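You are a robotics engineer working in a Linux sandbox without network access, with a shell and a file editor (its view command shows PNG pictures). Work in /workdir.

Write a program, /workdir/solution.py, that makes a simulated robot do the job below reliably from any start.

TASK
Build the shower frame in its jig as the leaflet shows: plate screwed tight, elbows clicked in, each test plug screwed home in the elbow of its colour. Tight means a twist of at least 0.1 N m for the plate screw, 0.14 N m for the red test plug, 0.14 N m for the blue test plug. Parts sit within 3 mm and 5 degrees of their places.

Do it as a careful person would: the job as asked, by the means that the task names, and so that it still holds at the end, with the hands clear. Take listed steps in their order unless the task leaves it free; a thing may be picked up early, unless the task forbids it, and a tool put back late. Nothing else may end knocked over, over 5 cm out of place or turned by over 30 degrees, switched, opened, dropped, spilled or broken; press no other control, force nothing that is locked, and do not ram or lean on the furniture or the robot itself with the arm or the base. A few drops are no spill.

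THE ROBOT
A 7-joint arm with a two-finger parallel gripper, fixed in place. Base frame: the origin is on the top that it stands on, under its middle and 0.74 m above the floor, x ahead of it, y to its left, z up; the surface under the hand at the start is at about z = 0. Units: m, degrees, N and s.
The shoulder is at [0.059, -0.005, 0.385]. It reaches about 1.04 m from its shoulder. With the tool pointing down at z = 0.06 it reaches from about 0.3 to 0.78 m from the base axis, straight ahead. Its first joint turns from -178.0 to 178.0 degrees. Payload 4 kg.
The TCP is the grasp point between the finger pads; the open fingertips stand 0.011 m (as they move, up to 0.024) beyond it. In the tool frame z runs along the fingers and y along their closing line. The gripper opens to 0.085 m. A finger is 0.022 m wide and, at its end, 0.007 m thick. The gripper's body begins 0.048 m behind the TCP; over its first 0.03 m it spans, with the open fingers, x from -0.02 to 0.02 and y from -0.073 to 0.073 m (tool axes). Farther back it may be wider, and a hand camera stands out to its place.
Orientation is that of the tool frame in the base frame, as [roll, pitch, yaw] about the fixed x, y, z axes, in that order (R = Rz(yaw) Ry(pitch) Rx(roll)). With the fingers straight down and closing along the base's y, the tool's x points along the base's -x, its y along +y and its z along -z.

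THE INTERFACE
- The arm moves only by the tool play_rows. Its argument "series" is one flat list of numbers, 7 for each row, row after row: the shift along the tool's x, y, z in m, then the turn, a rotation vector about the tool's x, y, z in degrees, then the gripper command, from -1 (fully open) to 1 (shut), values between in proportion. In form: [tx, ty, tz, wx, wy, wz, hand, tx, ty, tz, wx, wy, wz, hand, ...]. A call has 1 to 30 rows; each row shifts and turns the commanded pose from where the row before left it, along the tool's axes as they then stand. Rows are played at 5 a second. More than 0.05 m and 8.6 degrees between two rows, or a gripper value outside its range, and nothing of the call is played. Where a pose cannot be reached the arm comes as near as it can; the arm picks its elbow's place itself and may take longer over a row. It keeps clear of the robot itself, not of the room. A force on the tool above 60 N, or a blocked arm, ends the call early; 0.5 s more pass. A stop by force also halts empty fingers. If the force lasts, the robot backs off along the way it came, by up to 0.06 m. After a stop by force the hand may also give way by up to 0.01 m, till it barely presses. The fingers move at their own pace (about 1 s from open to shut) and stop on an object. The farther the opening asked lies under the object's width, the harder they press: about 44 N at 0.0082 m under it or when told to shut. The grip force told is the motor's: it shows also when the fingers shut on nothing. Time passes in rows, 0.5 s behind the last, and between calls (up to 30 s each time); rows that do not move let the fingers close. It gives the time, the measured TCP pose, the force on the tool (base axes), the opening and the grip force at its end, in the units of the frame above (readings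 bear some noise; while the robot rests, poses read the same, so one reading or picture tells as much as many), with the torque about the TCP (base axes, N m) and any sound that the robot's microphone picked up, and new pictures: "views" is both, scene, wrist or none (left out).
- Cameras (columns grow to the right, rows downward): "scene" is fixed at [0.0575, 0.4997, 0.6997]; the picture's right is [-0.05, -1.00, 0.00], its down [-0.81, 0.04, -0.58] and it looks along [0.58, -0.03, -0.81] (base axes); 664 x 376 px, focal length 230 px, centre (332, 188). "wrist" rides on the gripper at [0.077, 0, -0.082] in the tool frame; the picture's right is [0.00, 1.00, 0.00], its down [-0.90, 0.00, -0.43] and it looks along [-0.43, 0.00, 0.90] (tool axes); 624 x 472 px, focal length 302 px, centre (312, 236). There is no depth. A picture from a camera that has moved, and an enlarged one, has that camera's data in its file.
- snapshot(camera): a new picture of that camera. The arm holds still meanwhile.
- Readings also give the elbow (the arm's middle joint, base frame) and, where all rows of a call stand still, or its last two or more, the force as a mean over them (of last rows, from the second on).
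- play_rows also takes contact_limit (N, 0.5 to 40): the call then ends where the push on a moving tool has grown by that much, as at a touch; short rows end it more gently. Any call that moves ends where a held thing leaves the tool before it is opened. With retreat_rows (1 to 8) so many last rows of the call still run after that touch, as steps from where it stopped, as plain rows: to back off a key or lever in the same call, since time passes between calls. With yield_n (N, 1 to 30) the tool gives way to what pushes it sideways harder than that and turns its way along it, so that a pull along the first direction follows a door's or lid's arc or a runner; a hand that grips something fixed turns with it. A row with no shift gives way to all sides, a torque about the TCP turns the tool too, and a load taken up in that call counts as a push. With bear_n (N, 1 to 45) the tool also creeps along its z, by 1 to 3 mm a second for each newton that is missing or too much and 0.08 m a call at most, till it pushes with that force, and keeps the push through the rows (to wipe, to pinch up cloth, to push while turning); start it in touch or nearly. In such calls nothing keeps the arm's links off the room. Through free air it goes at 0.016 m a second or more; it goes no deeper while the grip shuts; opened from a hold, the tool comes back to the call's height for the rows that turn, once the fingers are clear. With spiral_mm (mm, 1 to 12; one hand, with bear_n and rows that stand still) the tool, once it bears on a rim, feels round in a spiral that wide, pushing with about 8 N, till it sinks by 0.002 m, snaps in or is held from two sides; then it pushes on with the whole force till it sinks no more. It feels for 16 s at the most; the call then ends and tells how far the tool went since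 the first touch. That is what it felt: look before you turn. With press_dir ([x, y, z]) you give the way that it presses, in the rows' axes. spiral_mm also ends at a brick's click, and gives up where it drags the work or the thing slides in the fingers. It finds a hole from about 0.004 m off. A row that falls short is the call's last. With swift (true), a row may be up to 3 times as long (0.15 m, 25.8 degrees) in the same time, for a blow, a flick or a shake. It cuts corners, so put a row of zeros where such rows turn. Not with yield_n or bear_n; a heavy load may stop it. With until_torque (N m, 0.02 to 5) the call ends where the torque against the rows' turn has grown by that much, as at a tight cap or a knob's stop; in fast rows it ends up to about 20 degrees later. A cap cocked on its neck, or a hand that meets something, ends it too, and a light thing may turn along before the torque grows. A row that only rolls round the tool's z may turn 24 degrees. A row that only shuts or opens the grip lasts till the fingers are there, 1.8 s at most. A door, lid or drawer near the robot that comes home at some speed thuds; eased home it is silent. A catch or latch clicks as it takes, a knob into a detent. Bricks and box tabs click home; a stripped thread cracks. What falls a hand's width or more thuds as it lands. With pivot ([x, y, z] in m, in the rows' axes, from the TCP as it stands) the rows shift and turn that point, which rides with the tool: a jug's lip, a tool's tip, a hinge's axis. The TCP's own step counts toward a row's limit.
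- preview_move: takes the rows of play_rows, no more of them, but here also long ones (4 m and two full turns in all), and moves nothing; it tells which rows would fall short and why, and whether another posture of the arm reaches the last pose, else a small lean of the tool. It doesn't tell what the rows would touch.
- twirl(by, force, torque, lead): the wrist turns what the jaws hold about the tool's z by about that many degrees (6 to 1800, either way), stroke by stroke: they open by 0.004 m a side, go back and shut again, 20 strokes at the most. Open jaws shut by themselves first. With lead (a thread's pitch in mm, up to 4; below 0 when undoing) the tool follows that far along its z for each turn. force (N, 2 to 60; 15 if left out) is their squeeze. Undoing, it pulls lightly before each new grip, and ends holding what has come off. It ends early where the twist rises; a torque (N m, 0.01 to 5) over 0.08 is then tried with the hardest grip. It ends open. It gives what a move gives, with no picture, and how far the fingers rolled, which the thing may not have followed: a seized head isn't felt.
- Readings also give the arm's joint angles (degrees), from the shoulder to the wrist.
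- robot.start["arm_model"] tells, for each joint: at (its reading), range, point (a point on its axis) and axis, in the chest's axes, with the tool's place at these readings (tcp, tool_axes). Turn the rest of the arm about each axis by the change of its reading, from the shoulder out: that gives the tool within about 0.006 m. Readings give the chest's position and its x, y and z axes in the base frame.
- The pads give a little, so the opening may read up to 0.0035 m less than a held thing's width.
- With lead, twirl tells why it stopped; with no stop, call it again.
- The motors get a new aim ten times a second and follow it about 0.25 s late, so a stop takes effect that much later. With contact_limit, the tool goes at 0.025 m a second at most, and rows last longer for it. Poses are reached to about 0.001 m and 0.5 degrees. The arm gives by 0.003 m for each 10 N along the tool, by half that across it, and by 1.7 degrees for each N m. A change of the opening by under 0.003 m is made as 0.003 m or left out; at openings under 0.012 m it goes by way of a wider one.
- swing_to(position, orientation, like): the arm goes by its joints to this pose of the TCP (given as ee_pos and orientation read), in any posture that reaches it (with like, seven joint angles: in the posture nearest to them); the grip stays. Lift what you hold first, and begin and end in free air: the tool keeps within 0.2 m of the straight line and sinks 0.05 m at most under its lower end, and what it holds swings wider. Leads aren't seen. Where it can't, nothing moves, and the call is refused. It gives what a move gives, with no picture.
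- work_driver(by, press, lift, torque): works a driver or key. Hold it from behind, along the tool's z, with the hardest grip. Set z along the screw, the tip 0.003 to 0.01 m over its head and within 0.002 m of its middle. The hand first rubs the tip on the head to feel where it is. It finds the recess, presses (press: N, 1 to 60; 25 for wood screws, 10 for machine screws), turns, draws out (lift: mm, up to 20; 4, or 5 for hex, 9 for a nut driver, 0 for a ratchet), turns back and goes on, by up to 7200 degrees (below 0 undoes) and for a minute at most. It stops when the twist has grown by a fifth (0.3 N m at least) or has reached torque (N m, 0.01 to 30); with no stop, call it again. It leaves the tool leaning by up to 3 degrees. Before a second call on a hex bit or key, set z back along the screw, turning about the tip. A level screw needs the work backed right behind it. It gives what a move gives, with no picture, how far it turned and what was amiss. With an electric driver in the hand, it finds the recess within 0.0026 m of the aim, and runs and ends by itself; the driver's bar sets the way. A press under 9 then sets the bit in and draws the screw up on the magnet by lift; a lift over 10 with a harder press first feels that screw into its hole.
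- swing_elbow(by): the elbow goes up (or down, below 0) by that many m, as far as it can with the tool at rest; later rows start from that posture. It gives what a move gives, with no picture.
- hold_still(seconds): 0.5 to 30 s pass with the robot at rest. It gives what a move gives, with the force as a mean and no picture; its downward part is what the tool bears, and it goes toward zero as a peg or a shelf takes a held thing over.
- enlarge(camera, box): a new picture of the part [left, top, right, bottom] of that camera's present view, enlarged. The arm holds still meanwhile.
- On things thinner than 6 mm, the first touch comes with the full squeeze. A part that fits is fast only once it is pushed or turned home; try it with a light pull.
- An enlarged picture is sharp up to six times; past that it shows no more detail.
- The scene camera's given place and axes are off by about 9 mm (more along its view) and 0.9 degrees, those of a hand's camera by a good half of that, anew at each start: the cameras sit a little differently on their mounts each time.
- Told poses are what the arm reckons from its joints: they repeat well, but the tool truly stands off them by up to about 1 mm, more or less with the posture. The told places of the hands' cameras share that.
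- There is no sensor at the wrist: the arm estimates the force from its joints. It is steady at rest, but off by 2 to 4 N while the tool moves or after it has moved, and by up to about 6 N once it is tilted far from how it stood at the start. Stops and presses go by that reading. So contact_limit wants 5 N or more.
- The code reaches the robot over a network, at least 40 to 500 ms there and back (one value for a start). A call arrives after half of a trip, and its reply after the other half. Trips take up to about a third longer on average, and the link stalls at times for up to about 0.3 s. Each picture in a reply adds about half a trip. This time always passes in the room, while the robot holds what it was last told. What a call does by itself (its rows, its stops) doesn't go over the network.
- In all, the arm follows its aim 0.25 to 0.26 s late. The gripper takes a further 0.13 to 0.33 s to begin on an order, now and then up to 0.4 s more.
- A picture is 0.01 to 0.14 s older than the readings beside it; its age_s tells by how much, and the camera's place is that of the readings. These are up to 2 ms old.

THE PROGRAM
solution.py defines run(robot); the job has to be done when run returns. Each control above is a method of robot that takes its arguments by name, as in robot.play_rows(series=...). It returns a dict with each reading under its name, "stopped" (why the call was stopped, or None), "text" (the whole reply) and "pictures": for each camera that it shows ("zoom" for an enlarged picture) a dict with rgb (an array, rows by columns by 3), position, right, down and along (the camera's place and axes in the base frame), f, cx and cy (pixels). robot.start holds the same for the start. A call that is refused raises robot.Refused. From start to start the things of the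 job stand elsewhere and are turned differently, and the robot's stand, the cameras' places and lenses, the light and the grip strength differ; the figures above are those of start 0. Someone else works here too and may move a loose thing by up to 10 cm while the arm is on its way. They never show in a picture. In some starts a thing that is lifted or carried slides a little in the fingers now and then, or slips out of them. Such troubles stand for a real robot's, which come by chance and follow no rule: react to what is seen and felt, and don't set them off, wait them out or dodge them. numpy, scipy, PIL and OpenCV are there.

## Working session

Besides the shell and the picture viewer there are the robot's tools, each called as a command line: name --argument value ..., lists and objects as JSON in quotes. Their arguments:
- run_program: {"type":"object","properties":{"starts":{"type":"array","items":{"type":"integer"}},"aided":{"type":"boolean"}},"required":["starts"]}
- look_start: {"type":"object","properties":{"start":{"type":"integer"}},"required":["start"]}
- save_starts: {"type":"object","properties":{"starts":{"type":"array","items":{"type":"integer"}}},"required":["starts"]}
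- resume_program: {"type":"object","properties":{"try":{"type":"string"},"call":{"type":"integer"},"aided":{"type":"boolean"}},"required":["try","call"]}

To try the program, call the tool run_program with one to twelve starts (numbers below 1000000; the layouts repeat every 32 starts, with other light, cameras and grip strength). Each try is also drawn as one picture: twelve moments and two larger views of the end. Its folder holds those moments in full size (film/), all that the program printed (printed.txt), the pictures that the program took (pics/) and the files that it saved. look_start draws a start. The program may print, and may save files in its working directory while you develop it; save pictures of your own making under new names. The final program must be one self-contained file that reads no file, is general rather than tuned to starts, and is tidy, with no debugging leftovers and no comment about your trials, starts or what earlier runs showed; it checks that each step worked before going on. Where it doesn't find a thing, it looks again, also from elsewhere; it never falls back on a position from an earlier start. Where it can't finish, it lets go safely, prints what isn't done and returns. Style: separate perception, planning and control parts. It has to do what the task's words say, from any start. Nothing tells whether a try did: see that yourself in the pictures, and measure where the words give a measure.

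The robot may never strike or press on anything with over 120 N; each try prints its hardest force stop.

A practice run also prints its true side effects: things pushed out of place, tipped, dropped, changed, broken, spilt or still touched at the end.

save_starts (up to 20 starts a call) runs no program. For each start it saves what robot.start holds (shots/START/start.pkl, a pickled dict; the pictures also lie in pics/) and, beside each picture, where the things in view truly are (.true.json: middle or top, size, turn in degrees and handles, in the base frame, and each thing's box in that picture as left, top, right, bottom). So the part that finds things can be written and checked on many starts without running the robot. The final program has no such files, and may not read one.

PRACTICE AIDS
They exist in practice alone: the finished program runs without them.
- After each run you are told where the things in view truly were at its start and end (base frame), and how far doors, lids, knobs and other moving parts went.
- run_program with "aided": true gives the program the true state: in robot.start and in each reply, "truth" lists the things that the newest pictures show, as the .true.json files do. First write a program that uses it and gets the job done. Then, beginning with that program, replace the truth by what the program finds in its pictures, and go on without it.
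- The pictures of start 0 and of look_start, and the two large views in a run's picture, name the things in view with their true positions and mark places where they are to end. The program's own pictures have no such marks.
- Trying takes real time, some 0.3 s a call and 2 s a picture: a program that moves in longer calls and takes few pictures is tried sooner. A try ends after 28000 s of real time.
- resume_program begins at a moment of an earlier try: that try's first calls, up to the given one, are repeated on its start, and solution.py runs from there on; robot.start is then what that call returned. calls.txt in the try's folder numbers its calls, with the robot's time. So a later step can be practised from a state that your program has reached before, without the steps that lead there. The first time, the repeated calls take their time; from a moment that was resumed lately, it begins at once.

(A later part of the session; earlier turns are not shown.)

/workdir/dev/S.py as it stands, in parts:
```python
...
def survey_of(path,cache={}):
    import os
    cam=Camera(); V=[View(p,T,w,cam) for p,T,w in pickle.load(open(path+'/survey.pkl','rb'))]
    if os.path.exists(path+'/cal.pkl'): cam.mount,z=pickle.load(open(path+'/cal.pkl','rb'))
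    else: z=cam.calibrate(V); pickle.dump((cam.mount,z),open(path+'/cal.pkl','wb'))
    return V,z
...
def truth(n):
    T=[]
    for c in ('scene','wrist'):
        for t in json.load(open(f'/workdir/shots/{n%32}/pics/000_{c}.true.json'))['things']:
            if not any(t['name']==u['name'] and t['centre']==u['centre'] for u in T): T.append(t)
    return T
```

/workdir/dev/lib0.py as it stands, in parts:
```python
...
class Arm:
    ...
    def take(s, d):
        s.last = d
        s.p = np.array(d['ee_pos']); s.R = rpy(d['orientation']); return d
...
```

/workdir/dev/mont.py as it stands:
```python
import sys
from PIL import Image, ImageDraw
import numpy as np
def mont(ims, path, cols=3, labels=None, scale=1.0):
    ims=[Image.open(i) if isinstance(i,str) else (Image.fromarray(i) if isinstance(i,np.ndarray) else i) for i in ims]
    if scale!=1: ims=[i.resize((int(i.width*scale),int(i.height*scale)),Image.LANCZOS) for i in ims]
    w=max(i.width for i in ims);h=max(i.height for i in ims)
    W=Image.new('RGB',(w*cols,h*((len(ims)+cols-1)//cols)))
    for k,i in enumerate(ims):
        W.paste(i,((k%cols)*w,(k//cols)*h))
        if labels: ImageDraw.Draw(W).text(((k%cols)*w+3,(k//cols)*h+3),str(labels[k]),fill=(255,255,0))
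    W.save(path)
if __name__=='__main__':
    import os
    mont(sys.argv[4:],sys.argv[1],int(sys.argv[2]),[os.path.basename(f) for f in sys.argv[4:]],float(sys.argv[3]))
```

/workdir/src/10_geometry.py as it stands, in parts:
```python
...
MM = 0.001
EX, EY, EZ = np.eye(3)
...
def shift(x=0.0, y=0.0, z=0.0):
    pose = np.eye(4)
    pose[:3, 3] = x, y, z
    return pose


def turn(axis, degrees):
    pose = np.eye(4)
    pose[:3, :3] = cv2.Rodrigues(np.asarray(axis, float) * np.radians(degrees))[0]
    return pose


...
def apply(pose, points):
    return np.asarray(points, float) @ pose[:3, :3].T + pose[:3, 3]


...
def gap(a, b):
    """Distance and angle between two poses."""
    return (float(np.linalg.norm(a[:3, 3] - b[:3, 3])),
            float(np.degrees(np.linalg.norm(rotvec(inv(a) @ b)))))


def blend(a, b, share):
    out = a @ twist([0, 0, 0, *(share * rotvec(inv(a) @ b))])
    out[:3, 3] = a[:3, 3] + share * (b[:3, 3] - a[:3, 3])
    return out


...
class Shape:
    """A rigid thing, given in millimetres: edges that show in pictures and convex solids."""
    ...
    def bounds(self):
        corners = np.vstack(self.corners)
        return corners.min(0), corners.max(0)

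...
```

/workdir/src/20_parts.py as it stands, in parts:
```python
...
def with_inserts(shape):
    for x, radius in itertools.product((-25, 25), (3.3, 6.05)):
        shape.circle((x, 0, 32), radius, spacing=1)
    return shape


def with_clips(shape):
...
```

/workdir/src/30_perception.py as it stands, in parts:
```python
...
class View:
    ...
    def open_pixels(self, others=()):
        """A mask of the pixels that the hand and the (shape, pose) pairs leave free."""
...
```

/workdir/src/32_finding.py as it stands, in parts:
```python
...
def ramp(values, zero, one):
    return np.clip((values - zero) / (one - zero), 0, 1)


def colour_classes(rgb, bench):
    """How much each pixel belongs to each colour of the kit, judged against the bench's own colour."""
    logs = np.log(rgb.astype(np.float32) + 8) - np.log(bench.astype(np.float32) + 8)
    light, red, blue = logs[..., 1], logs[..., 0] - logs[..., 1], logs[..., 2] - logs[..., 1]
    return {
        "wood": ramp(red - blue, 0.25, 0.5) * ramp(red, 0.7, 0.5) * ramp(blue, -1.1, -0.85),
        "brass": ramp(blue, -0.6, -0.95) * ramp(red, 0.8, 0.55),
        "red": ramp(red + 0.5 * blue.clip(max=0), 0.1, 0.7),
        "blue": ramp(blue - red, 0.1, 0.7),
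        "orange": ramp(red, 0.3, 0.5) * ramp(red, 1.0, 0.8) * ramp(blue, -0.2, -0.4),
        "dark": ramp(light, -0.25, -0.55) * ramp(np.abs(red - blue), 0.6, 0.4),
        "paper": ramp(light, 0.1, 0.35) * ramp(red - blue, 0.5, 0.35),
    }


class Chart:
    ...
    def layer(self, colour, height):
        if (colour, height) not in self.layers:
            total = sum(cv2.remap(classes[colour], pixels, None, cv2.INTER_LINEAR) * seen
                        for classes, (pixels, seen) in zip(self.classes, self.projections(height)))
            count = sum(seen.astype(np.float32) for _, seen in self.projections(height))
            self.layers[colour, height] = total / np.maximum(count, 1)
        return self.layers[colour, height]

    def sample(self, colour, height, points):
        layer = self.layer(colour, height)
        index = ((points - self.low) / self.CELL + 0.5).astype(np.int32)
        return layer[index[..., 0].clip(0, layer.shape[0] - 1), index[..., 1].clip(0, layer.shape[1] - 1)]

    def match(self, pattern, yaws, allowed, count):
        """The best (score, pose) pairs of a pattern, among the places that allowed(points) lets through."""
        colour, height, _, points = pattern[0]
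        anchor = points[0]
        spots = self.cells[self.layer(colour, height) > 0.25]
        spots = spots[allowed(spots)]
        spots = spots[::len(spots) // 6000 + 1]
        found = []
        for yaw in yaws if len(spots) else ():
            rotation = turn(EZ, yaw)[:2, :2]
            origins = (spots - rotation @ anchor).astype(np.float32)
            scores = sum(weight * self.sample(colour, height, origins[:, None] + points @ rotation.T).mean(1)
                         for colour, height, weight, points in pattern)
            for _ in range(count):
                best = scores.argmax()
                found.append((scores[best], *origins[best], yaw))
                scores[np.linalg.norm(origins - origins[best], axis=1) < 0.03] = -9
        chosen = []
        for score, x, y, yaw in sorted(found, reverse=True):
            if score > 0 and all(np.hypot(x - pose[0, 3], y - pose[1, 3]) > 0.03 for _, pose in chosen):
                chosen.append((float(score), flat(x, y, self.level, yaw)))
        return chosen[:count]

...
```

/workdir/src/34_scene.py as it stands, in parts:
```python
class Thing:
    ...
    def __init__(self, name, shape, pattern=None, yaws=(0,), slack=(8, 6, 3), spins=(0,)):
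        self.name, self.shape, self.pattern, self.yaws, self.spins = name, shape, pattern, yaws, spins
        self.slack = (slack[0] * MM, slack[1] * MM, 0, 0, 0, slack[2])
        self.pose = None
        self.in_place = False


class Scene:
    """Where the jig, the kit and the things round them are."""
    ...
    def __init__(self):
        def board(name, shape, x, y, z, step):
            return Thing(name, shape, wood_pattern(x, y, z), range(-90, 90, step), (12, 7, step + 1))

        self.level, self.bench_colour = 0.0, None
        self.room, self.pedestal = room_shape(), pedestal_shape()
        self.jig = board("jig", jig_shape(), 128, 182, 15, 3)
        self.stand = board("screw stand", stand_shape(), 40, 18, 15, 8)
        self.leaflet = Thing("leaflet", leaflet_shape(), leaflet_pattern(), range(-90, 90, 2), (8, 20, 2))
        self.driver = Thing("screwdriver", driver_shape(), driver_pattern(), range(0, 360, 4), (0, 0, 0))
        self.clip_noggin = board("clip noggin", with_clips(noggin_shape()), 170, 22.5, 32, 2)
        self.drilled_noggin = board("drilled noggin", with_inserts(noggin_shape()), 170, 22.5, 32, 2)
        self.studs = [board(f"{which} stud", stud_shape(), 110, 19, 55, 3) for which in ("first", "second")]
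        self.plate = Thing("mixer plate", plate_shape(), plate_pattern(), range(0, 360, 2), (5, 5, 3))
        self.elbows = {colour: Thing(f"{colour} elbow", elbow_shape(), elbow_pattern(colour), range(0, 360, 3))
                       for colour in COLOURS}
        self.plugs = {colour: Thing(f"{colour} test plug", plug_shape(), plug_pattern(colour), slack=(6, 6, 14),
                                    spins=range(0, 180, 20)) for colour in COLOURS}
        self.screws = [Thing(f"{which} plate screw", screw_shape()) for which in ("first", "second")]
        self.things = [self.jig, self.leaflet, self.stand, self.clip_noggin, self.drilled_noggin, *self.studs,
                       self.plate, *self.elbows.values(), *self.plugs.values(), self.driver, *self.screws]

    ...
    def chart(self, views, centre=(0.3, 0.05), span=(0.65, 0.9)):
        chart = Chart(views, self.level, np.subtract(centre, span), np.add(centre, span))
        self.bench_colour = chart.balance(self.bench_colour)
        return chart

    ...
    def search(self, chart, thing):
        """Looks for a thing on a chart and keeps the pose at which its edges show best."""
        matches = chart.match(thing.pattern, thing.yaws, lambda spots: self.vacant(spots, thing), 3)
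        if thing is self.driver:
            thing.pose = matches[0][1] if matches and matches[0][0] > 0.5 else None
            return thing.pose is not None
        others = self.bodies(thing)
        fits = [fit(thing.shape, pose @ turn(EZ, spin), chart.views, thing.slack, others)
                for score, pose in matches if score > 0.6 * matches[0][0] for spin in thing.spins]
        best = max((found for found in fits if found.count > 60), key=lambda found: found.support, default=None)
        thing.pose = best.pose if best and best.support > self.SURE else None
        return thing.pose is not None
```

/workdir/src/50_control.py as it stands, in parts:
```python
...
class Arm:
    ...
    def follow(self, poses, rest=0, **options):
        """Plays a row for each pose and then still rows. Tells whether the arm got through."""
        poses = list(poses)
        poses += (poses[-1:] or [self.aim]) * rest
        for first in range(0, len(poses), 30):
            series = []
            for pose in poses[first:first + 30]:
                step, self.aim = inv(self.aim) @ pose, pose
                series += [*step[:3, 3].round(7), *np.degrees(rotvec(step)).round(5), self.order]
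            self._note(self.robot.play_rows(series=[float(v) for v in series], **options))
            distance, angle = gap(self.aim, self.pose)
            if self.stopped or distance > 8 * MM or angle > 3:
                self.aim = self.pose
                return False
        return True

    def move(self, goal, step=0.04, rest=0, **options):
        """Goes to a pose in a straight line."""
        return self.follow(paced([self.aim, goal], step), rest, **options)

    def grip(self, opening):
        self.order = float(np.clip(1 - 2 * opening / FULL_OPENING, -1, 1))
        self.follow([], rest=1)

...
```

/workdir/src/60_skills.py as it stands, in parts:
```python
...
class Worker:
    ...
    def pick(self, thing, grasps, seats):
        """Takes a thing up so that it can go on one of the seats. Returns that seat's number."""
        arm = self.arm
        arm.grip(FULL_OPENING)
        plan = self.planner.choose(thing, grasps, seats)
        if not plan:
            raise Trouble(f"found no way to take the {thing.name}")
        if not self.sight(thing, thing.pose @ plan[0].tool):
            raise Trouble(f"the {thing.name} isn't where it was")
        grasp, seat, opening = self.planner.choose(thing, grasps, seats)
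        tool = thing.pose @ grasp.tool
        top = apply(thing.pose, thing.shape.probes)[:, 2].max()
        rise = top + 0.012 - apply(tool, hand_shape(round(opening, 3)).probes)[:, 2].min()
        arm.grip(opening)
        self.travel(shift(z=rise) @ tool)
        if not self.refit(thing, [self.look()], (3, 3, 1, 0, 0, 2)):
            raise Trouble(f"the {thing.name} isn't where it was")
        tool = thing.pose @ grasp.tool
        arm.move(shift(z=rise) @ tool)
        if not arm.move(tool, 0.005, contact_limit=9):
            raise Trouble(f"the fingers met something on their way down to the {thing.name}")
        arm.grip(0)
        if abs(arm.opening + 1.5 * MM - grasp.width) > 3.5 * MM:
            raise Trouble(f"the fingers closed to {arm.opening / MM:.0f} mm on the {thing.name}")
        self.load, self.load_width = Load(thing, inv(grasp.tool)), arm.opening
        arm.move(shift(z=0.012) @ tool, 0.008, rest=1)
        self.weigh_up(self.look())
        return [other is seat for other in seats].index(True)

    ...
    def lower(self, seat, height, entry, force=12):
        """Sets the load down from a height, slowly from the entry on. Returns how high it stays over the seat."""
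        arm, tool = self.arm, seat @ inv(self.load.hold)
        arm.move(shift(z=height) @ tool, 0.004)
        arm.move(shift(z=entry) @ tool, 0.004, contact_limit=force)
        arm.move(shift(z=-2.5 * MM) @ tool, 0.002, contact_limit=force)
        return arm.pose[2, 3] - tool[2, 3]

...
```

```bash
cd /workdir && python - <<'E'
s=open('src/50_control.py').read()
s=s.replace('''            series = []
            for pose in poses[first:first + 30]:
''','''            series, chain = [], [self.aim, *poses[first:first + 30]]
            for pose in chain[1:]:
''')
s=s.replace('''            if self.stopped or distance > 8 * MM or angle > 3:
                self.aim = self.pose
                return False
''','''            if self.stopped or distance > 8 * MM or angle > 3:
                self.aim = nearest_on(chain, self.pose)
                return False
''')
s=s.replace('''    def grip(self''','''    def settle(self, goal, tolerance=0.2 * MM):
        """Goes to a pose in free air and takes out what error remains, by way of a point above it."""
        self.move(goal, 0.006, rest=1)
        for _ in range(3):
            self.aim = self.pose
            if np.hypot(*(goal - self.pose)[:2, 3]) < tolerance and gap(goal, self.pose)[1] < 0.13:
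                return
            above = shift(z=4 * MM) @ goal
            self.follow([blend(self.aim, above, 0.5), above, above, shift(z=2 * MM) @ goal, goal], rest=1)

    def grip(self''')
s+='''

def nearest_on(chain, pose):
    """Where on a chain of commanded poses the arm has stopped, or its own pose if that is far off."""
    options = [blend(a, b, share) for a, b in zip(chain, chain[1:]) for share in (0, 0.25, 0.5, 0.75, 1)]
    best = min(options, key=lambda option: np.dot(gap(option, pose), (1, MM)))
    return best if np.dot(gap(best, pose), (1, MM)) < 5 * MM else pose
'''
open('src/50_control.py','w').write(s)

s=open('src/34_scene.py').read()
s=s.replace("        self.pose = None\n","        self.pose, self.marks = None, None\n")
s=s.replace("        self.studs = [","        self.clip_noggin.marks, self.drilled_noggin.marks = with_clips(Shape()), with_inserts(Shape())\n        self.studs = [")
s=s.replace("self.stand, self.clip_noggin, self.drilled_noggin, *self.studs","self.stand, self.drilled_noggin, self.clip_noggin, *self.studs")
s=s.replace('''        best = max((found for found in fits if found.count > 60), key=lambda found: found.support, default=None)
        thing.pose = best.pose if best and best.support > self.SURE else None
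        return thing.pose is not None
''','''        fits = [found for found in fits if found.count > 60 and found.support > self.SURE]
        if thing.marks:
            fits = [fit(thing.marks, found.pose, chart.views, np.zeros(6), others) for found in fits]
            fits = [found for found in fits if found.support > 0.3]
        thing.pose = max(fits, key=lambda found: found.support).pose if fits else None
        return thing.pose is not None
''')
open('src/34_scene.py','w').write(s)

s=open('src/60_skills.py').read()
s=s.replace('''        arm.move(shift(z=rise) @ tool)
        if not arm.move(tool''','''        arm.settle(shift(z=rise) @ tool, 0.5 * MM)
        if not arm.move(tool''')
s=s.replace('''        arm.move(shift(z=height) @ tool, 0.004)
        arm.move(shift(z=entry) @ tool, 0.004, contact_limit=force)
        arm.move(shift(z=-2.5 * MM) @ tool, 0.002, contact_limit=force)
        return''','''        arm.aim = arm.pose
        arm.settle(shift(z=entry) @ tool)
        arm.move(shift(z=-2.5 * MM) @ tool, 0.002, contact_limit=force)
        return''')
open('src/60_skills.py','w').write(s)
E
cd dev && cat > t8.py <<'E'
import S
from S import *
fit0=S.fit; L=[]
def fit(*a,**k):
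    r=fit0(*a,**k); L.append(r.support); return r
S.fit=fit
for path in sys.argv[1:]:
    V,z0=survey_of(path); t=time.time(); sc=Scene(); sc.level=z0; ch=sc.chart(V); n=int(path.split('start')[1]); T=truth(n); out=[]
    for th in sc.things[:-2]:
        L.clear(); ok=sc.search(ch,th)
        if not ok: out.append(f'{th.name} MISSING {np.round(L,2)}'); continue
        c=apply(th.pose,(th.shape.bounds[0]+th.shape.bounds[1])/2)
        e=[np.linalg.norm(c[:2]-u['centre'][:2])*1e3 for u in T if th.name.split()[-1] in u['name'] and (th.name.split()[0] in u['name'] or 'stud' in th.name or 'driver' in th.name)]
        out.append(f"{th.name[0]}{th.name.split()[-1][:3]} "+(f'{np.round(L,2)}' if th.marks else f'{max(L+[0]):.2f}')+(f' e{min(e):.0f}' if e and min(e)>4 else ''))
    print(n,', '.join(out))
E
python t8.py ../runs/011_* ../runs/010_*{66,56,62} ../runs/009_*{34,36}
```

```text
0 jjig 0.73, llea 0.74, ssta 0.76, dnog [0.75 0.16 0.17 0.6 ], clip noggin MISSING [0.16 0.19 0.17], fstu 0.76, sstu 0.73, mpla 0.59, relb 0.74, belb 0.70, rplu 0.67, bplu 0.65, sscr 0.00
66 jjig 0.68, llea 0.81, ssta 0.68, dnog [0.6  0.1  0.24 0.35], clip noggin MISSING [0.12 0.24 0.24], fstu 0.62, second stud MISSING [0.21 0.09 0.09], mpla 0.58, relb 0.58, belb 0.57, rplu 0.52, bplu 0.44, sscr 0.00 e7
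56 jjig 0.67, llea 0.79, ssta 0.78, dnog [0.25 0.63 0.76 0.01 0.48], cnog [0.23 0.74 0.2  0.66], fstu 0.78, sstu 0.74, mpla 0.62, relb 0.75, belb 0.76, rplu 0.67, bplu 0.68, sscr 0.00
62 jjig 0.68, llea 0.74, ssta 0.72, dnog [0.58 0.69 0.14 0.01 0.47], cnog [0.65 0.15 0.2  0.54], fstu 0.69, sstu 0.71, mpla 0.59, relb 0.63, belb 0.62, rplu 0.58, bplu 0.57, sscr 0.00
34 jjig 0.67, llea 0.83, ssta 0.77, dnog [0.63 0.72 0.33 0.01 0.44], cnog [0.7  0.2  0.25 0.59], fstu 0.74, sstu 0.70, mpla 0.61, relb 0.63, belb 0.61, rplu 0.51, bplu 0.48, sscr 0.00 e107
36 jjig 0.63, llea 0.71, ssta 0.75, dnog [0.56 0.69 0.16 0.01 0.58], cnog [0.64 0.17 0.13 0.55], fstu 0.69, sstu 0.65 e5, mpla 0.61, relb 0.67, belb 0.67, rplu 0.63, bplu 0.59, sscr 0.00
```

```bash
cd /workdir && python - <<'E'
s=open('src/32_finding.py').read()
a=s.index('    def sample('); b=s.index('        chosen = []')
s=s[:a]+'''    def match(self, pattern, yaws, allowed, count):
        """The best (score, pose) pairs of a pattern, among the places that allowed(points) lets through."""
        mask = allowed(self.cells.reshape(-1, 2)).reshape(self.cells.shape[:2])
        layers = [self.layer(colour, height) * mask for colour, height, _, _ in pattern]
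        spots = np.argwhere(layers[0] > 0.25)
        spots = spots[::len(spots) // 9000 + 1]
        anchor, found = pattern[0][3][0], []
        for yaw in yaws if len(spots) else ():
            rotation, scores = turn(EZ, yaw)[:2, :2], 0
            for layer, (_, _, weight, points) in zip(layers, pattern):
                index = spots[:, None] + ((points - anchor) @ rotation.T / self.CELL).round().astype(int)
                scores += weight * layer.take(index[..., 0] * layer.shape[1] + index[..., 1], mode="clip").mean(1)
            origins = self.low + spots * self.CELL - rotation @ anchor
            for _ in range(count):
                best = scores.argmax()
                found.append((scores[best], *origins[best], yaw))
                scores[np.linalg.norm(origins - origins[best], axis=1) < 0.03] = -9
'''+s[b:]
open('src/32_finding.py','w').write(s)
E
cd dev; python t8.py ../runs/011_* ../runs/010_*{66,42} ../runs/009_*{34,36}; cat > t9.py <<'E'
from S import *
V,z0=survey_of('../runs/011_start0'); sc=Scene(); sc.level=z0; ch=sc.chart(V)
mont([(ch.layer('wood',h)[::-1,::-1]*255).astype(np.uint8) for h in (0.032,)]+[(ch.layer('red',0.018)[::-1,::-1]*255).astype(np.uint8)],'/tmp/a.png',2)
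E
python t9.py
```

```text
0 jjig 0.73, llea 0.75, ssta 0.76, dnog [0.75 0.16 0.17 0.6 ], clip noggin MISSING [0.19 0.17 0.16], fstu 0.76, second stud MISSING [0.26 0.13 0.18], mpla 0.59, relb 0.74, belb 0.70, rplu 0.67, bplu 0.65, sscr 0.00
66 jjig 0.69, llea 0.81, ssta 0.68, dnog [0.6  0.1  0.24 0.35], clip noggin MISSING [0.12 0.24 0.24], first stud MISSING [0.24 0.08 0.09], second stud MISSING [0.24 0.08 0.09], mpla 0.58, relb 0.58, belb 0.57, rplu 0.52, bplu 0.44, sscr 0.00 e7
42 jjig 0.67, llea 0.73, ssta 0.71, dnog [0.54 0.68 0.21 0.02 0.53], cnog [0.65 0.18 0.19 0.58], fstu 0.66, second stud MISSING [0.14 0.1  0.09], mpla 0.62, relb 0.70, belb 0.66, rplu 0.58, bplu 0.58, sscr 0.00
34 jjig 0.67, llea 0.83, ssta 0.77, dnog [0.63 0.72 0.33 0.01 0.44], cnog [0.7  0.2  0.25 0.59], fstu 0.74, second stud MISSING [0.09 0.06 0.09], mpla 0.61, relb 0.63, belb 0.59, rplu 0.51, bplu 0.48, sscr 0.00 e107
36 jjig 0.63, llea 0.71, ssta 0.75, dnog [0.56 0.69 0.16 0.01 0.58], cnog [0.64 0.16 0.16 0.55], fstu 0.69, second stud MISSING [0.12 0.12 0.31], mpla 0.61, relb 0.67, belb 0.67, rplu 0.63, bplu 0.59, sscr 0.00
```

View /tmp/a.png

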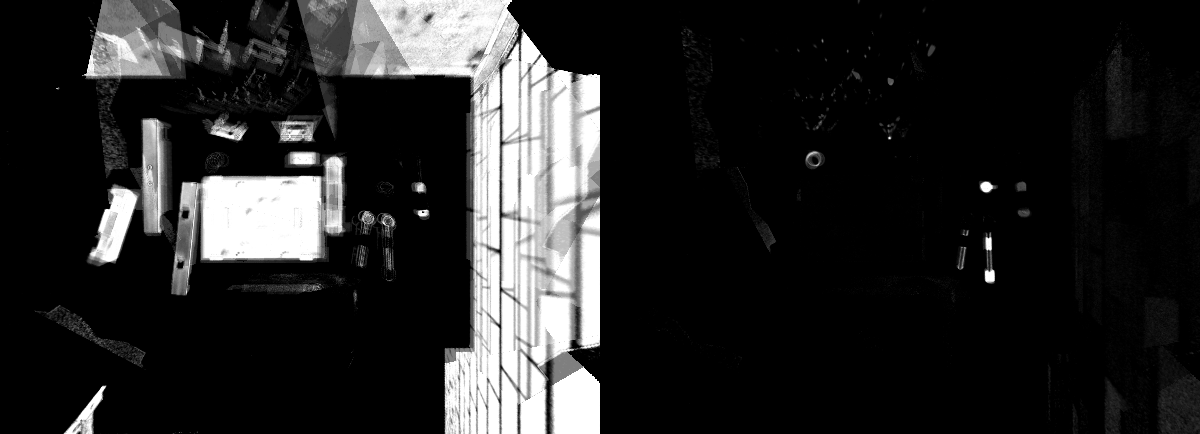

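```bash
cd /workdir && python - <<'E'
s=open('src/32_finding.py').read()
s=s.replace('''    return {
        "wood": ramp(red - blue, 0.25, 0.5) * ramp(red, 0.7, 0.5) * ramp(blue, -1.1, -0.85),''','''    glare = 0.5 * ramp(rgb[..., 0].astype(np.float32), 200, 245)
    return {
        "wood": ramp(red - blue + glare, 0.22, 0.45) * ramp(red, 0.7, 0.5) * ramp(blue, -1.1, -0.85)
        * ramp(light, -1.2, -0.8),''')
s=s.replace("self.layers[colour, height] = total / np.maximum(count, 1)","self.layers[colour, height] = (total / np.maximum(count, 1)) ** (3 if colour == \"wood\" else 1)")
open('src/32_finding.py','w').write(s)
E
cd dev; python t8.py ../runs/011_* ../runs/010_*{66,42,38} ../runs/009_*{34,36}; cat > t9.py <<'E'
from S import *
V,z0=survey_of('../runs/011_start0'); sc=Scene(); sc.level=z0; ch=sc.chart(V)
im=(255*(V[3].rgb/255)**0.6).astype(np.uint8); im[V[3].open_pixels()==0,2]=120
mont([(ch.layer('wood',h)[::-1,::-1]*255).astype(np.uint8) for h in (0.055,)]+[im],'/tmp/a.png',2)
E
python t9.py
```

```text
0 jjig 0.73, llea 0.75, ssta 0.76, dnog [0.61 0.75 0.17 0.01 0.6 ], cnog [0.72 0.19 0.2  0.62], fstu 0.76, sstu 0.73, mpla 0.59, relb 0.74, belb 0.70, rplu 0.67, bplu 0.65, sscr 0.00
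66 jjig 0.69, llea 0.81, ssta 0.67, dnog [0.6  0.48 0.46 0.35 0.02 0.08], cnog [0.59 0.38 0.39 0.54], fstu 0.65, second stud MISSING [0.24 0.09 0.1 ], mpla 0.58, relb 0.58, belb 0.59, rplu 0.52, bplu 0.44, sscr 0.00 e7
42 jjig 0.67, llea 0.73, ssta 0.69, dnog [0.54 0.68 0.48 0.02 0.53 0.27], cnog [0.65 0.18 0.43 0.58 0.26], fstu 0.66, second stud MISSING [0.11 0.14 0.1 ], mpla 0.62, relb 0.70, belb 0.66, rplu 0.58, bplu 0.58, sscr 0.00
38 jjig 0.69, llea 0.83, ssta 0.78, dnog [0.62 0.72 0.18 0.01 0.44], cnog [0.73 0.19 0.19 0.65], fstu 0.71, second stud MISSING [0.19 0.11 0.12], mpla 0.62, relb 0.70, belb 0.71, rplu 0.64, bplu 0.65, sscr 0.00
34 jjig 0.67, llea 0.83, ssta 0.78, dnog [0.72 0.63 0.49 0.44 0.01 0.08], cnog [0.7  0.25 0.17 0.59], fstu 0.74, sstu 0.70, mpla 0.61, relb 0.63, belb 0.61, rplu 0.51, bplu 0.48, sscr 0.00 e107
36 jjig 0.63, llea 0.71, ssta 0.75, dnog [0.56 0.69 0.17 0.01 0.58], cnog [0.64 0.16 0.17 0.55], fstu 0.69, second stud MISSING [0.19 0.12 0.12], mpla 0.61, relb 0.67, belb 0.67, rplu 0.63, bplu 0.59, sscr 0.00
```

```bash
cd /workdir && wc -l src/*.py dev/*.py && cat src/10_geometry.py src/20_parts.py
```

```text
   204 src/10_geometry.py
   149 src/20_parts.py
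    50 src/22_patterns.py
   216 src/30_perception.py
   109 src/32_finding.py
    77 src/34_scene.py
   224 src/40_planning.py
    39 src/42_grasps.py
    74 src/50_control.py
   149 src/60_skills.py
    58 src/70_job.py
    23 dev/S.py
    62 dev/ba0.py
    11 dev/build.py
    13 dev/e1.py
    23 dev/e2.py
    30 dev/e3.py
    39 dev/e4.py
    24 dev/e5.py
    16 dev/e6.py
    67 dev/hook.py
    35 dev/kin0.py
    51 dev/lib0.py
    62 dev/m1.py
    29 dev/m2.py
    33 dev/m3.py
    25 dev/m4.py
    15 dev/mont.py
    99 dev/p0.py
    16 dev/st.py
    18 dev/t1.py
    12 dev/t2.py
    12 dev/t3.py
    11 dev/t3b.py
    11 dev/t4.py
    26 dev/t5.py
    18 dev/t6.py
    15 dev/t7.py
    13 dev/t7b.py
    15 dev/t8.py
     4 dev/t9.py
  2177 total
import collections
import functools
import itertools

import cv2
import numpy as np
from scipy import ndimage
from scipy.optimize import least_squares
from scipy.spatial.transform import Rotation

MM = 0.001
EX, EY, EZ = np.eye(3)


class Trouble(Exception):
    """A step did not work out; the message tells what was seen or felt."""


# =============================================================================
# Geometry: poses are 4 x 4 matrices, lengths in metres, angles in degrees
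# =============================================================================

def shift(x=0.0, y=0.0, z=0.0):
    pose = np.eye(4)
    pose[:3, 3] = x, y, z
    return pose


def turn(axis, degrees):
    pose = np.eye(4)
    pose[:3, :3] = cv2.Rodrigues(np.asarray(axis, float) * np.radians(degrees))[0]
    return pose


def twist(six):
    """Pose from a shift and a rotation vector in radians."""
    pose = shift(*six[:3])
    pose[:3, :3] = cv2.Rodrigues(np.array(six[3:6], float))[0]
    return pose


def flat(x, y, z, yaw):
    return shift(x, y, z) @ turn(EZ, yaw)


def inv(pose):
    out = np.eye(4)
    out[:3, :3] = pose[:3, :3].T
    out[:3, 3] = -pose[:3, :3].T @ pose[:3, 3]
    return out


def apply(pose, points):
    return np.asarray(points, float) @ pose[:3, :3].T + pose[:3, 3]


def rotvec(matrix):
    return Rotation.from_matrix(matrix[:3, :3]).as_rotvec()


def unit(v):
    return v / np.maximum(np.linalg.norm(v, axis=-1, keepdims=True), 1e-12)


def wrap(degrees, period=360.0):
    return (degrees + period / 2) % period - period / 2


def heading(v):
    return float(np.degrees(np.arctan2(v[1], v[0])))


def angle_between(a, b):
    return float(np.degrees(np.arccos(np.clip(unit(a) @ unit(b), -1, 1))))


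def gap(a, b):
    """Distance and angle between two poses."""
    return (float(np.linalg.norm(a[:3, 3] - b[:3, 3])),
            float(np.degrees(np.linalg.norm(rotvec(inv(a) @ b)))))


def blend(a, b, share):
    out = a @ twist([0, 0, 0, *(share * rotvec(inv(a) @ b))])
    out[:3, 3] = a[:3, 3] + share * (b[:3, 3] - a[:3, 3])
    return out


def tool_down(position, yaw):
    """Fingers straight down, the camera's side of the hand towards the heading yaw."""
    return flat(*position, yaw) @ turn(EX, 180)


class Shape:
    """A rigid thing, given in millimetres: edges that show in pictures and convex solids."""

    def __init__(self, spacing=3.0):
        self.spacing = spacing
        self.points, self.tangents = np.zeros((0, 3)), np.zeros((0, 3))
        self.rods, self.solids, self.corners = [], [], []

    def line(self, a, b, spacing=None):
        a, b = np.array(a, float), np.array(b, float)
        count = max(1, round(np.linalg.norm(b - a) / (spacing or self.spacing)))
        share = (np.arange(count)[:, None] + 0.5) / count
        return self._edges(a + share * (b - a), np.tile(unit(b - a), (count, 1)))

    def loop(self, corners, spacing=None):
        for a, b in zip(corners, np.roll(corners, -1, axis=0)):
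            self.line(a, b, spacing)
        return self

    def circle(self, centre, radius, axis=2, spacing=None):
        count = max(12, int(2 * np.pi * radius / (spacing or self.spacing)))
        out = self._ring(count, axis)
        return self._edges(np.array(centre) + radius * out, np.cross(np.eye(3)[axis], out))

    def prism(self, outline, axis, low, high, edges=True, solid=True):
        """An outline in the two other axes, drawn out along the given one."""
        ends = [np.insert(np.array(outline, float), axis, end, axis=1) for end in (low, high)]
        if edges:
            self.loop(ends[0]).loop(ends[1])
            for a, b in zip(*ends):
                self.line(a, b)
        if solid:
            normals = unit(np.cross(np.roll(ends[0], -1, axis=0) - ends[0], np.eye(3)[axis]))
            normals *= np.sign(np.sum(normals * (ends[0] - ends[0].mean(0)), axis=1))[:, None]
            offsets = np.r_[np.sum(normals * ends[0], axis=1), high, -low]
            self.solids.append((np.vstack([normals, np.eye(3)[axis], -np.eye(3)[axis]]), offsets * MM))
            self.corners.append(np.vstack(ends) * MM)
        return self

    def box(self, x, y, z, edges=True):
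        outline = [(x[0], y[0]), (x[1], y[0]), (x[1], y[1]), (x[0], y[1])]
        return self.prism(outline, 2, min(z), max(z), edges)

    def rod(self, centre, radius, axis, low, high, rims=(0, 1), solid=True):
        """A cylinder along an axis, round the centre given in the two other axes."""
        ends = [np.insert(np.array(centre, float), axis, end) for end in (low, high)]
        for i in rims:
            self.circle(ends[i], radius, axis)
        count = max(1, round((high - low) / self.spacing))
        share = (np.arange(count)[:, None] + 0.5) / count
        self.rods.append(((ends[0] + share * (ends[1] - ends[0])) * MM, np.eye(3)[axis], radius * MM))
        if solid:
            outline = np.delete(self._ring(12, axis), axis, axis=1) * radius + centre
            self.prism(outline, axis, low, high, edges=False)
        return self

    def outline_from(self, eye):
        """Edge points and their tangents, with the flanks of the cylinders as seen from eye."""
        points, tangents = [self.points], [self.tangents]
        for spine, axis, radius in self.rods:
            to_eye = eye - spine[0]
            to_eye = to_eye - axis * (to_eye @ axis)
            near = radius / max(np.linalg.norm(to_eye), 1e-9)
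            if near < 0.8:
                for side in (-1, 1):
                    out = near * unit(to_eye) + side * np.sqrt(1 - near ** 2) * np.cross(axis, unit(to_eye))
                    points.append(spine + radius * out)
                    tangents.append(np.tile(axis, (len(spine), 1)))
        return np.vstack(points), np.vstack(tangents)

    def hides(self, eye, points, grow=-0.25 * MM):
        """Which points lie behind or in the shape as seen from eye (all in the shape's axes)."""
        hidden = np.zeros(len(points), bool)
        for normals, offsets in self.solids:
            rate = (points - eye) @ normals.T
            rate[np.abs(rate) < 1e-12] = 1e-12
            share = (offsets + grow - normals @ eye) / rate
            enter = np.where(rate < 0, share, 0).max(1)
            hidden |= enter < np.where(rate > 0, share, 1).min(1).clip(max=1)
        return hidden

    def distance(self, points):
        """About how far each point lies outside the shape (below zero: inside)."""
        return np.min([(points @ normals.T - offsets).max(1) for normals, offsets in self.solids], axis=0)

    def bounds(self):
        corners = np.vstack(self.corners)
        return corners.min(0), corners.max(0)

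    def probes(self):
        """Points along the edges of the solids, with which to feel for collisions."""
        points = []
        for corners in self.corners:
            ends = corners.reshape(2, -1, 3)
            partners = np.vstack([np.roll(ends, 1, axis=1).reshape(-1, 3), ends[1]])
            for a, b in zip(np.vstack([corners, ends[0]]), partners):
                length = np.linalg.norm(b - a)
                points.append(np.linspace(a, b, 2 + int(length / max(8 * MM, length / 25))))
        return np.unique(np.vstack(points).round(5), axis=0)

    def _edges(self, points, tangents):
        self.points = np.vstack([self.points, points * MM])
        self.tangents = np.vstack([self.tangents, tangents])
        return self

    @staticmethod
    def _ring(count, axis):
        angles = np.arange(count) * 2 * np.pi / count
        return np.insert(np.c_[np.cos(angles), np.sin(angles)], axis, 0, axis=1)


# =============================================================================
# The kit: shapes in millimetres, each standing on z = 0, and where they belong
# =============================================================================

SIDES = (-1, 1)
COLOURS = ("red", "blue")


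def jig_shape():
    shape = Shape(4).box((-128, 128), (-182, 182), (0, 15))
    for stud, s in itertools.product((-135, 135), SIDES):
        stop = [(0, 15), (0, 29), (3, 33), (16, 33), (16, 15)]
        shape.prism([(stud + s * (19.8 + a), z) for a, z in stop], 0, -30, 30)
        shape.prism([(s * (110.8 + a), z) for a, z in stop], 1, stud - 19, stud + 19)
    return shape


def stand_shape():
    """The block with two holes, in which a screw can be stood upright."""
    shape = Shape(2).box((-40, 40), (-18, 18), (0, 15))
    return shape.circle((-22, 0, 15), 3.5, spacing=0.7).circle((22, 0, 15), 3.5, spacing=0.7)


def stud_shape():
    housing = [(24.5, 63), (23, 61.4), (23, 47), (-23, 47), (-23, 61.4), (-24.5, 63)]
    outline = [(-110, 0), (110, 0), (110, 63), *[(at + x, z) for at in (60, -60) for x, z in housing], (-110, 63)]
    shape = Shape().prism(outline, 1, -19, 19, solid=False).box((-110, 110), (-19, 19), (0, 47), False)
    for x in ((-110, -84), (-36, 36), (84, 110)):
        shape.box(x, (-19, 19), (0, 63), False)
    return shape


def noggin_shape():
    notch = [(19.4, 0), (19.4, 16), (-19.4, 16), (-19.4, 0)]
    outline = [(-170, 32), (170, 32), (170, 0), *[(at + x, z) for at in (135, -135) for x, z in notch], (-170, 0)]
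    shape = Shape().prism(outline, 1, -22.5, 22.5, solid=False).box((-170, 170), (-22.5, 22.5), (16, 32), False)
    for x in ((-170, -154.4), (-115.6, 115.6), (154.4, 170)):
        shape.box(x, (-22.5, 22.5), (0, 32), False)
    return shape


def with_inserts(shape):
    for x, radius in itertools.product((-25, 25), (3.3, 6.05)):
        shape.circle((x, 0, 32), radius, spacing=1)
    return shape


def with_clips(shape):
    shape.spacing = 2
    jaw = [(13, 32), (13, 57), (11, 57), (8, 52.7), (8, 41)]
    for at in (-75, 75):
        outline = [(at + x, z) for x, z in jaw] + [(at - x, z) for x, z in jaw[::-1]]
        shape.prism(outline, 1, -8, 8, solid=False).box((at - 13, at + 13), (-8, 8), (32, 41), False)
        for s in SIDES:
            shape.prism([(at + s * x, z) for x, z in jaw[:4] + [(8, 32)]], 1, -8, 8, edges=False)
    return shape


def plate_shape():
    """The blue ring lies towards +x, the long flange towards +y."""
    shape = Shape(2.5).box((-103.7, 103.7), (-26, 26), (0, 3))
    shape.box((-103.7, 103.7), (23.8, 26), (3, 19)).box((-45.3, 45.3), (-26, -23.8), (3, 19))
    for s in SIDES:
        shape.circle((s * 25, 0, 3), 3.95, spacing=0.8)
        for radius in (18.75, 22):
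            shape.circle((s * 75, 0, 7), radius, spacing=2)
    return shape


def screw_shape():
    """The head sits on z = 0 and the shank hangs below it."""
    shape = Shape(0.4).rod((0, 0), 5.45, 2, 0, 3.3).rod((0, 0), 2.8, 2, -15.2, 0, ())
    return shape.circle((0, 0, 4.2), 4.6).circle((0, 0, -16), 2.2)


def elbow_shape():
    """The socket stands on the origin and the tail runs along +x."""
    shape = Shape(2).rod((0, 0), 18, 2, 0, 4).rod((0, 0), 13.8, 2, 4, 40, (1,)).circle((0, 0, 40), 11)
    shape.rod((0, 14), 9.1, 0, 14, 32, (1,)).rod((0, 14), 7.5, 0, 32, 150, ()).rod((0, 14), 14, 0, 150, 180)
    return shape.circle((50, 0, 14), 7.55, 0).circle((85, 0, 14), 7.55, 0)


def plug_shape():
    """The wing runs along x."""
    shape = Shape(1.2).rod((0, 0), 10.3, 2, 0, 12.3, (0,)).rod((0, 0), 16, 2, 12.3, 16.5)
    return shape.box((-16.7, 16.7), (-4.8, 4.8), (16.5, 37))


def leaflet_shape():
    """The leaflet leans back along +x from its foot at the origin."""
    shape = Shape(8).loop([(0, -210, 1), (0, 210, 1), (190, 210, 265), (190, -210, 265)])
    return shape.prism([(0, 0), (195, 0), (195, 267), (188, 267), (0, 3)], 1, -210, 210, edges=False)


def driver_shape():
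    """The handle ends at the origin and the shaft runs along +x."""
    return Shape().rod((0, 18), 18, 0, -104, 0, ()).box((0, 100), (-4, 4), (0, 20), False)


def room_shape():
    """The limits of the work area, behind the jig and to its right."""
    shape = Shape().box((450, 2000), (-2000, 2000), (-1000, 2000), False)
    return shape.box((-2000, 2000), (-2000, -720), (-1000, 2000), False)


def pedestal_shape():
    """The robot's own foot, base plate, column and mast."""
    shape = Shape().box((-120, 124), (-133, 220), (72, 104), False).rod((25, 0), 85, 2, 0, 72, ())
    return shape.rod((60, 0), 52, 2, 104, 440, ()).rod((-40, 175), 45, 2, 104, 900, ())


def fingertip(opening):
    """How far the fingertips stand beyond the TCP at an opening."""
    return MM * float(np.interp(opening / MM, (0, 11, 30, 50, 60, 70, 78, 85),
                                (24.3, 24.2, 23.3, 20.8, 18.8, 16.2, 13.6, 11)))


@functools.lru_cache(maxsize=64)
def hand_shape(opening, whole=False):
    """The fingers in the tool frame, or the whole hand with its cameras and the wrist."""
    half, tip = opening / MM / 2, fingertip(opening) / MM
    shape = Shape().box((-20, 20), (-38, 38), (-80, -48 if whole else -60), False)
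    for s in SIDES:
        pad = [(-11, tip - 38), (11, tip - 38), (11, tip - 3), (8, tip), (-8, tip), (-11, tip - 3)]
        shape.prism(pad, 1, *sorted((s * half, s * (half + 7))), edges=False)
        rib = [(6, tip - 12), (12, tip - 17), (28, tip - 46), (6, tip - 46)]
        shape.prism([(s * (half + y), z) for y, z in rib], 0, -9, 9, edges=False)
        links = [(half + 1, tip - 48), (half + 3, tip - 38), (half + 14, tip - 38), (half + 32, tip - 48),
                 (min(half + 58, 73), -75), (8, -80)]
        shape.prism([(s * y, z) for y, z in links], 0, -20, 20, edges=False)
    if whole:
        shape.rod((0, 0), 39, 2, -125, -76, ()).rod((0, 0), 47, 2, -350, -125, ())
        shape.box((55, 99), (-18, 18), (-115, -66), False).box((28, 74), (-48, 48), (-178, -113), False)
        shape.box((-68, -30), (-22, 22), (-117, -62), False)
    return shape


def pad_edges(opening):
    """The crisp edges of the two finger pads in the tool frame."""
    shape, half, tip = Shape(0.8), opening / MM / 2, fingertip(opening) / MM
    for s in SIDES:
        shape.line((-11, s * half, tip - 30), (-11, s * half, tip - 6))
        shape.line((-5, s * half, tip), (5, s * half, tip))
        shape.line((11, s * (half + 1.52), tip - 35), (11, s * (half + 1.52), tip - 6))
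        shape.line((11, s * (half + 6.53), tip - 33), (11, s * (half + 6.53), tip - 6))
        shape.line((11, s * (half + 2.5), tip - 37.5), (11, s * (half + 6), tip - 37.5), 0.3)
    return shape
```

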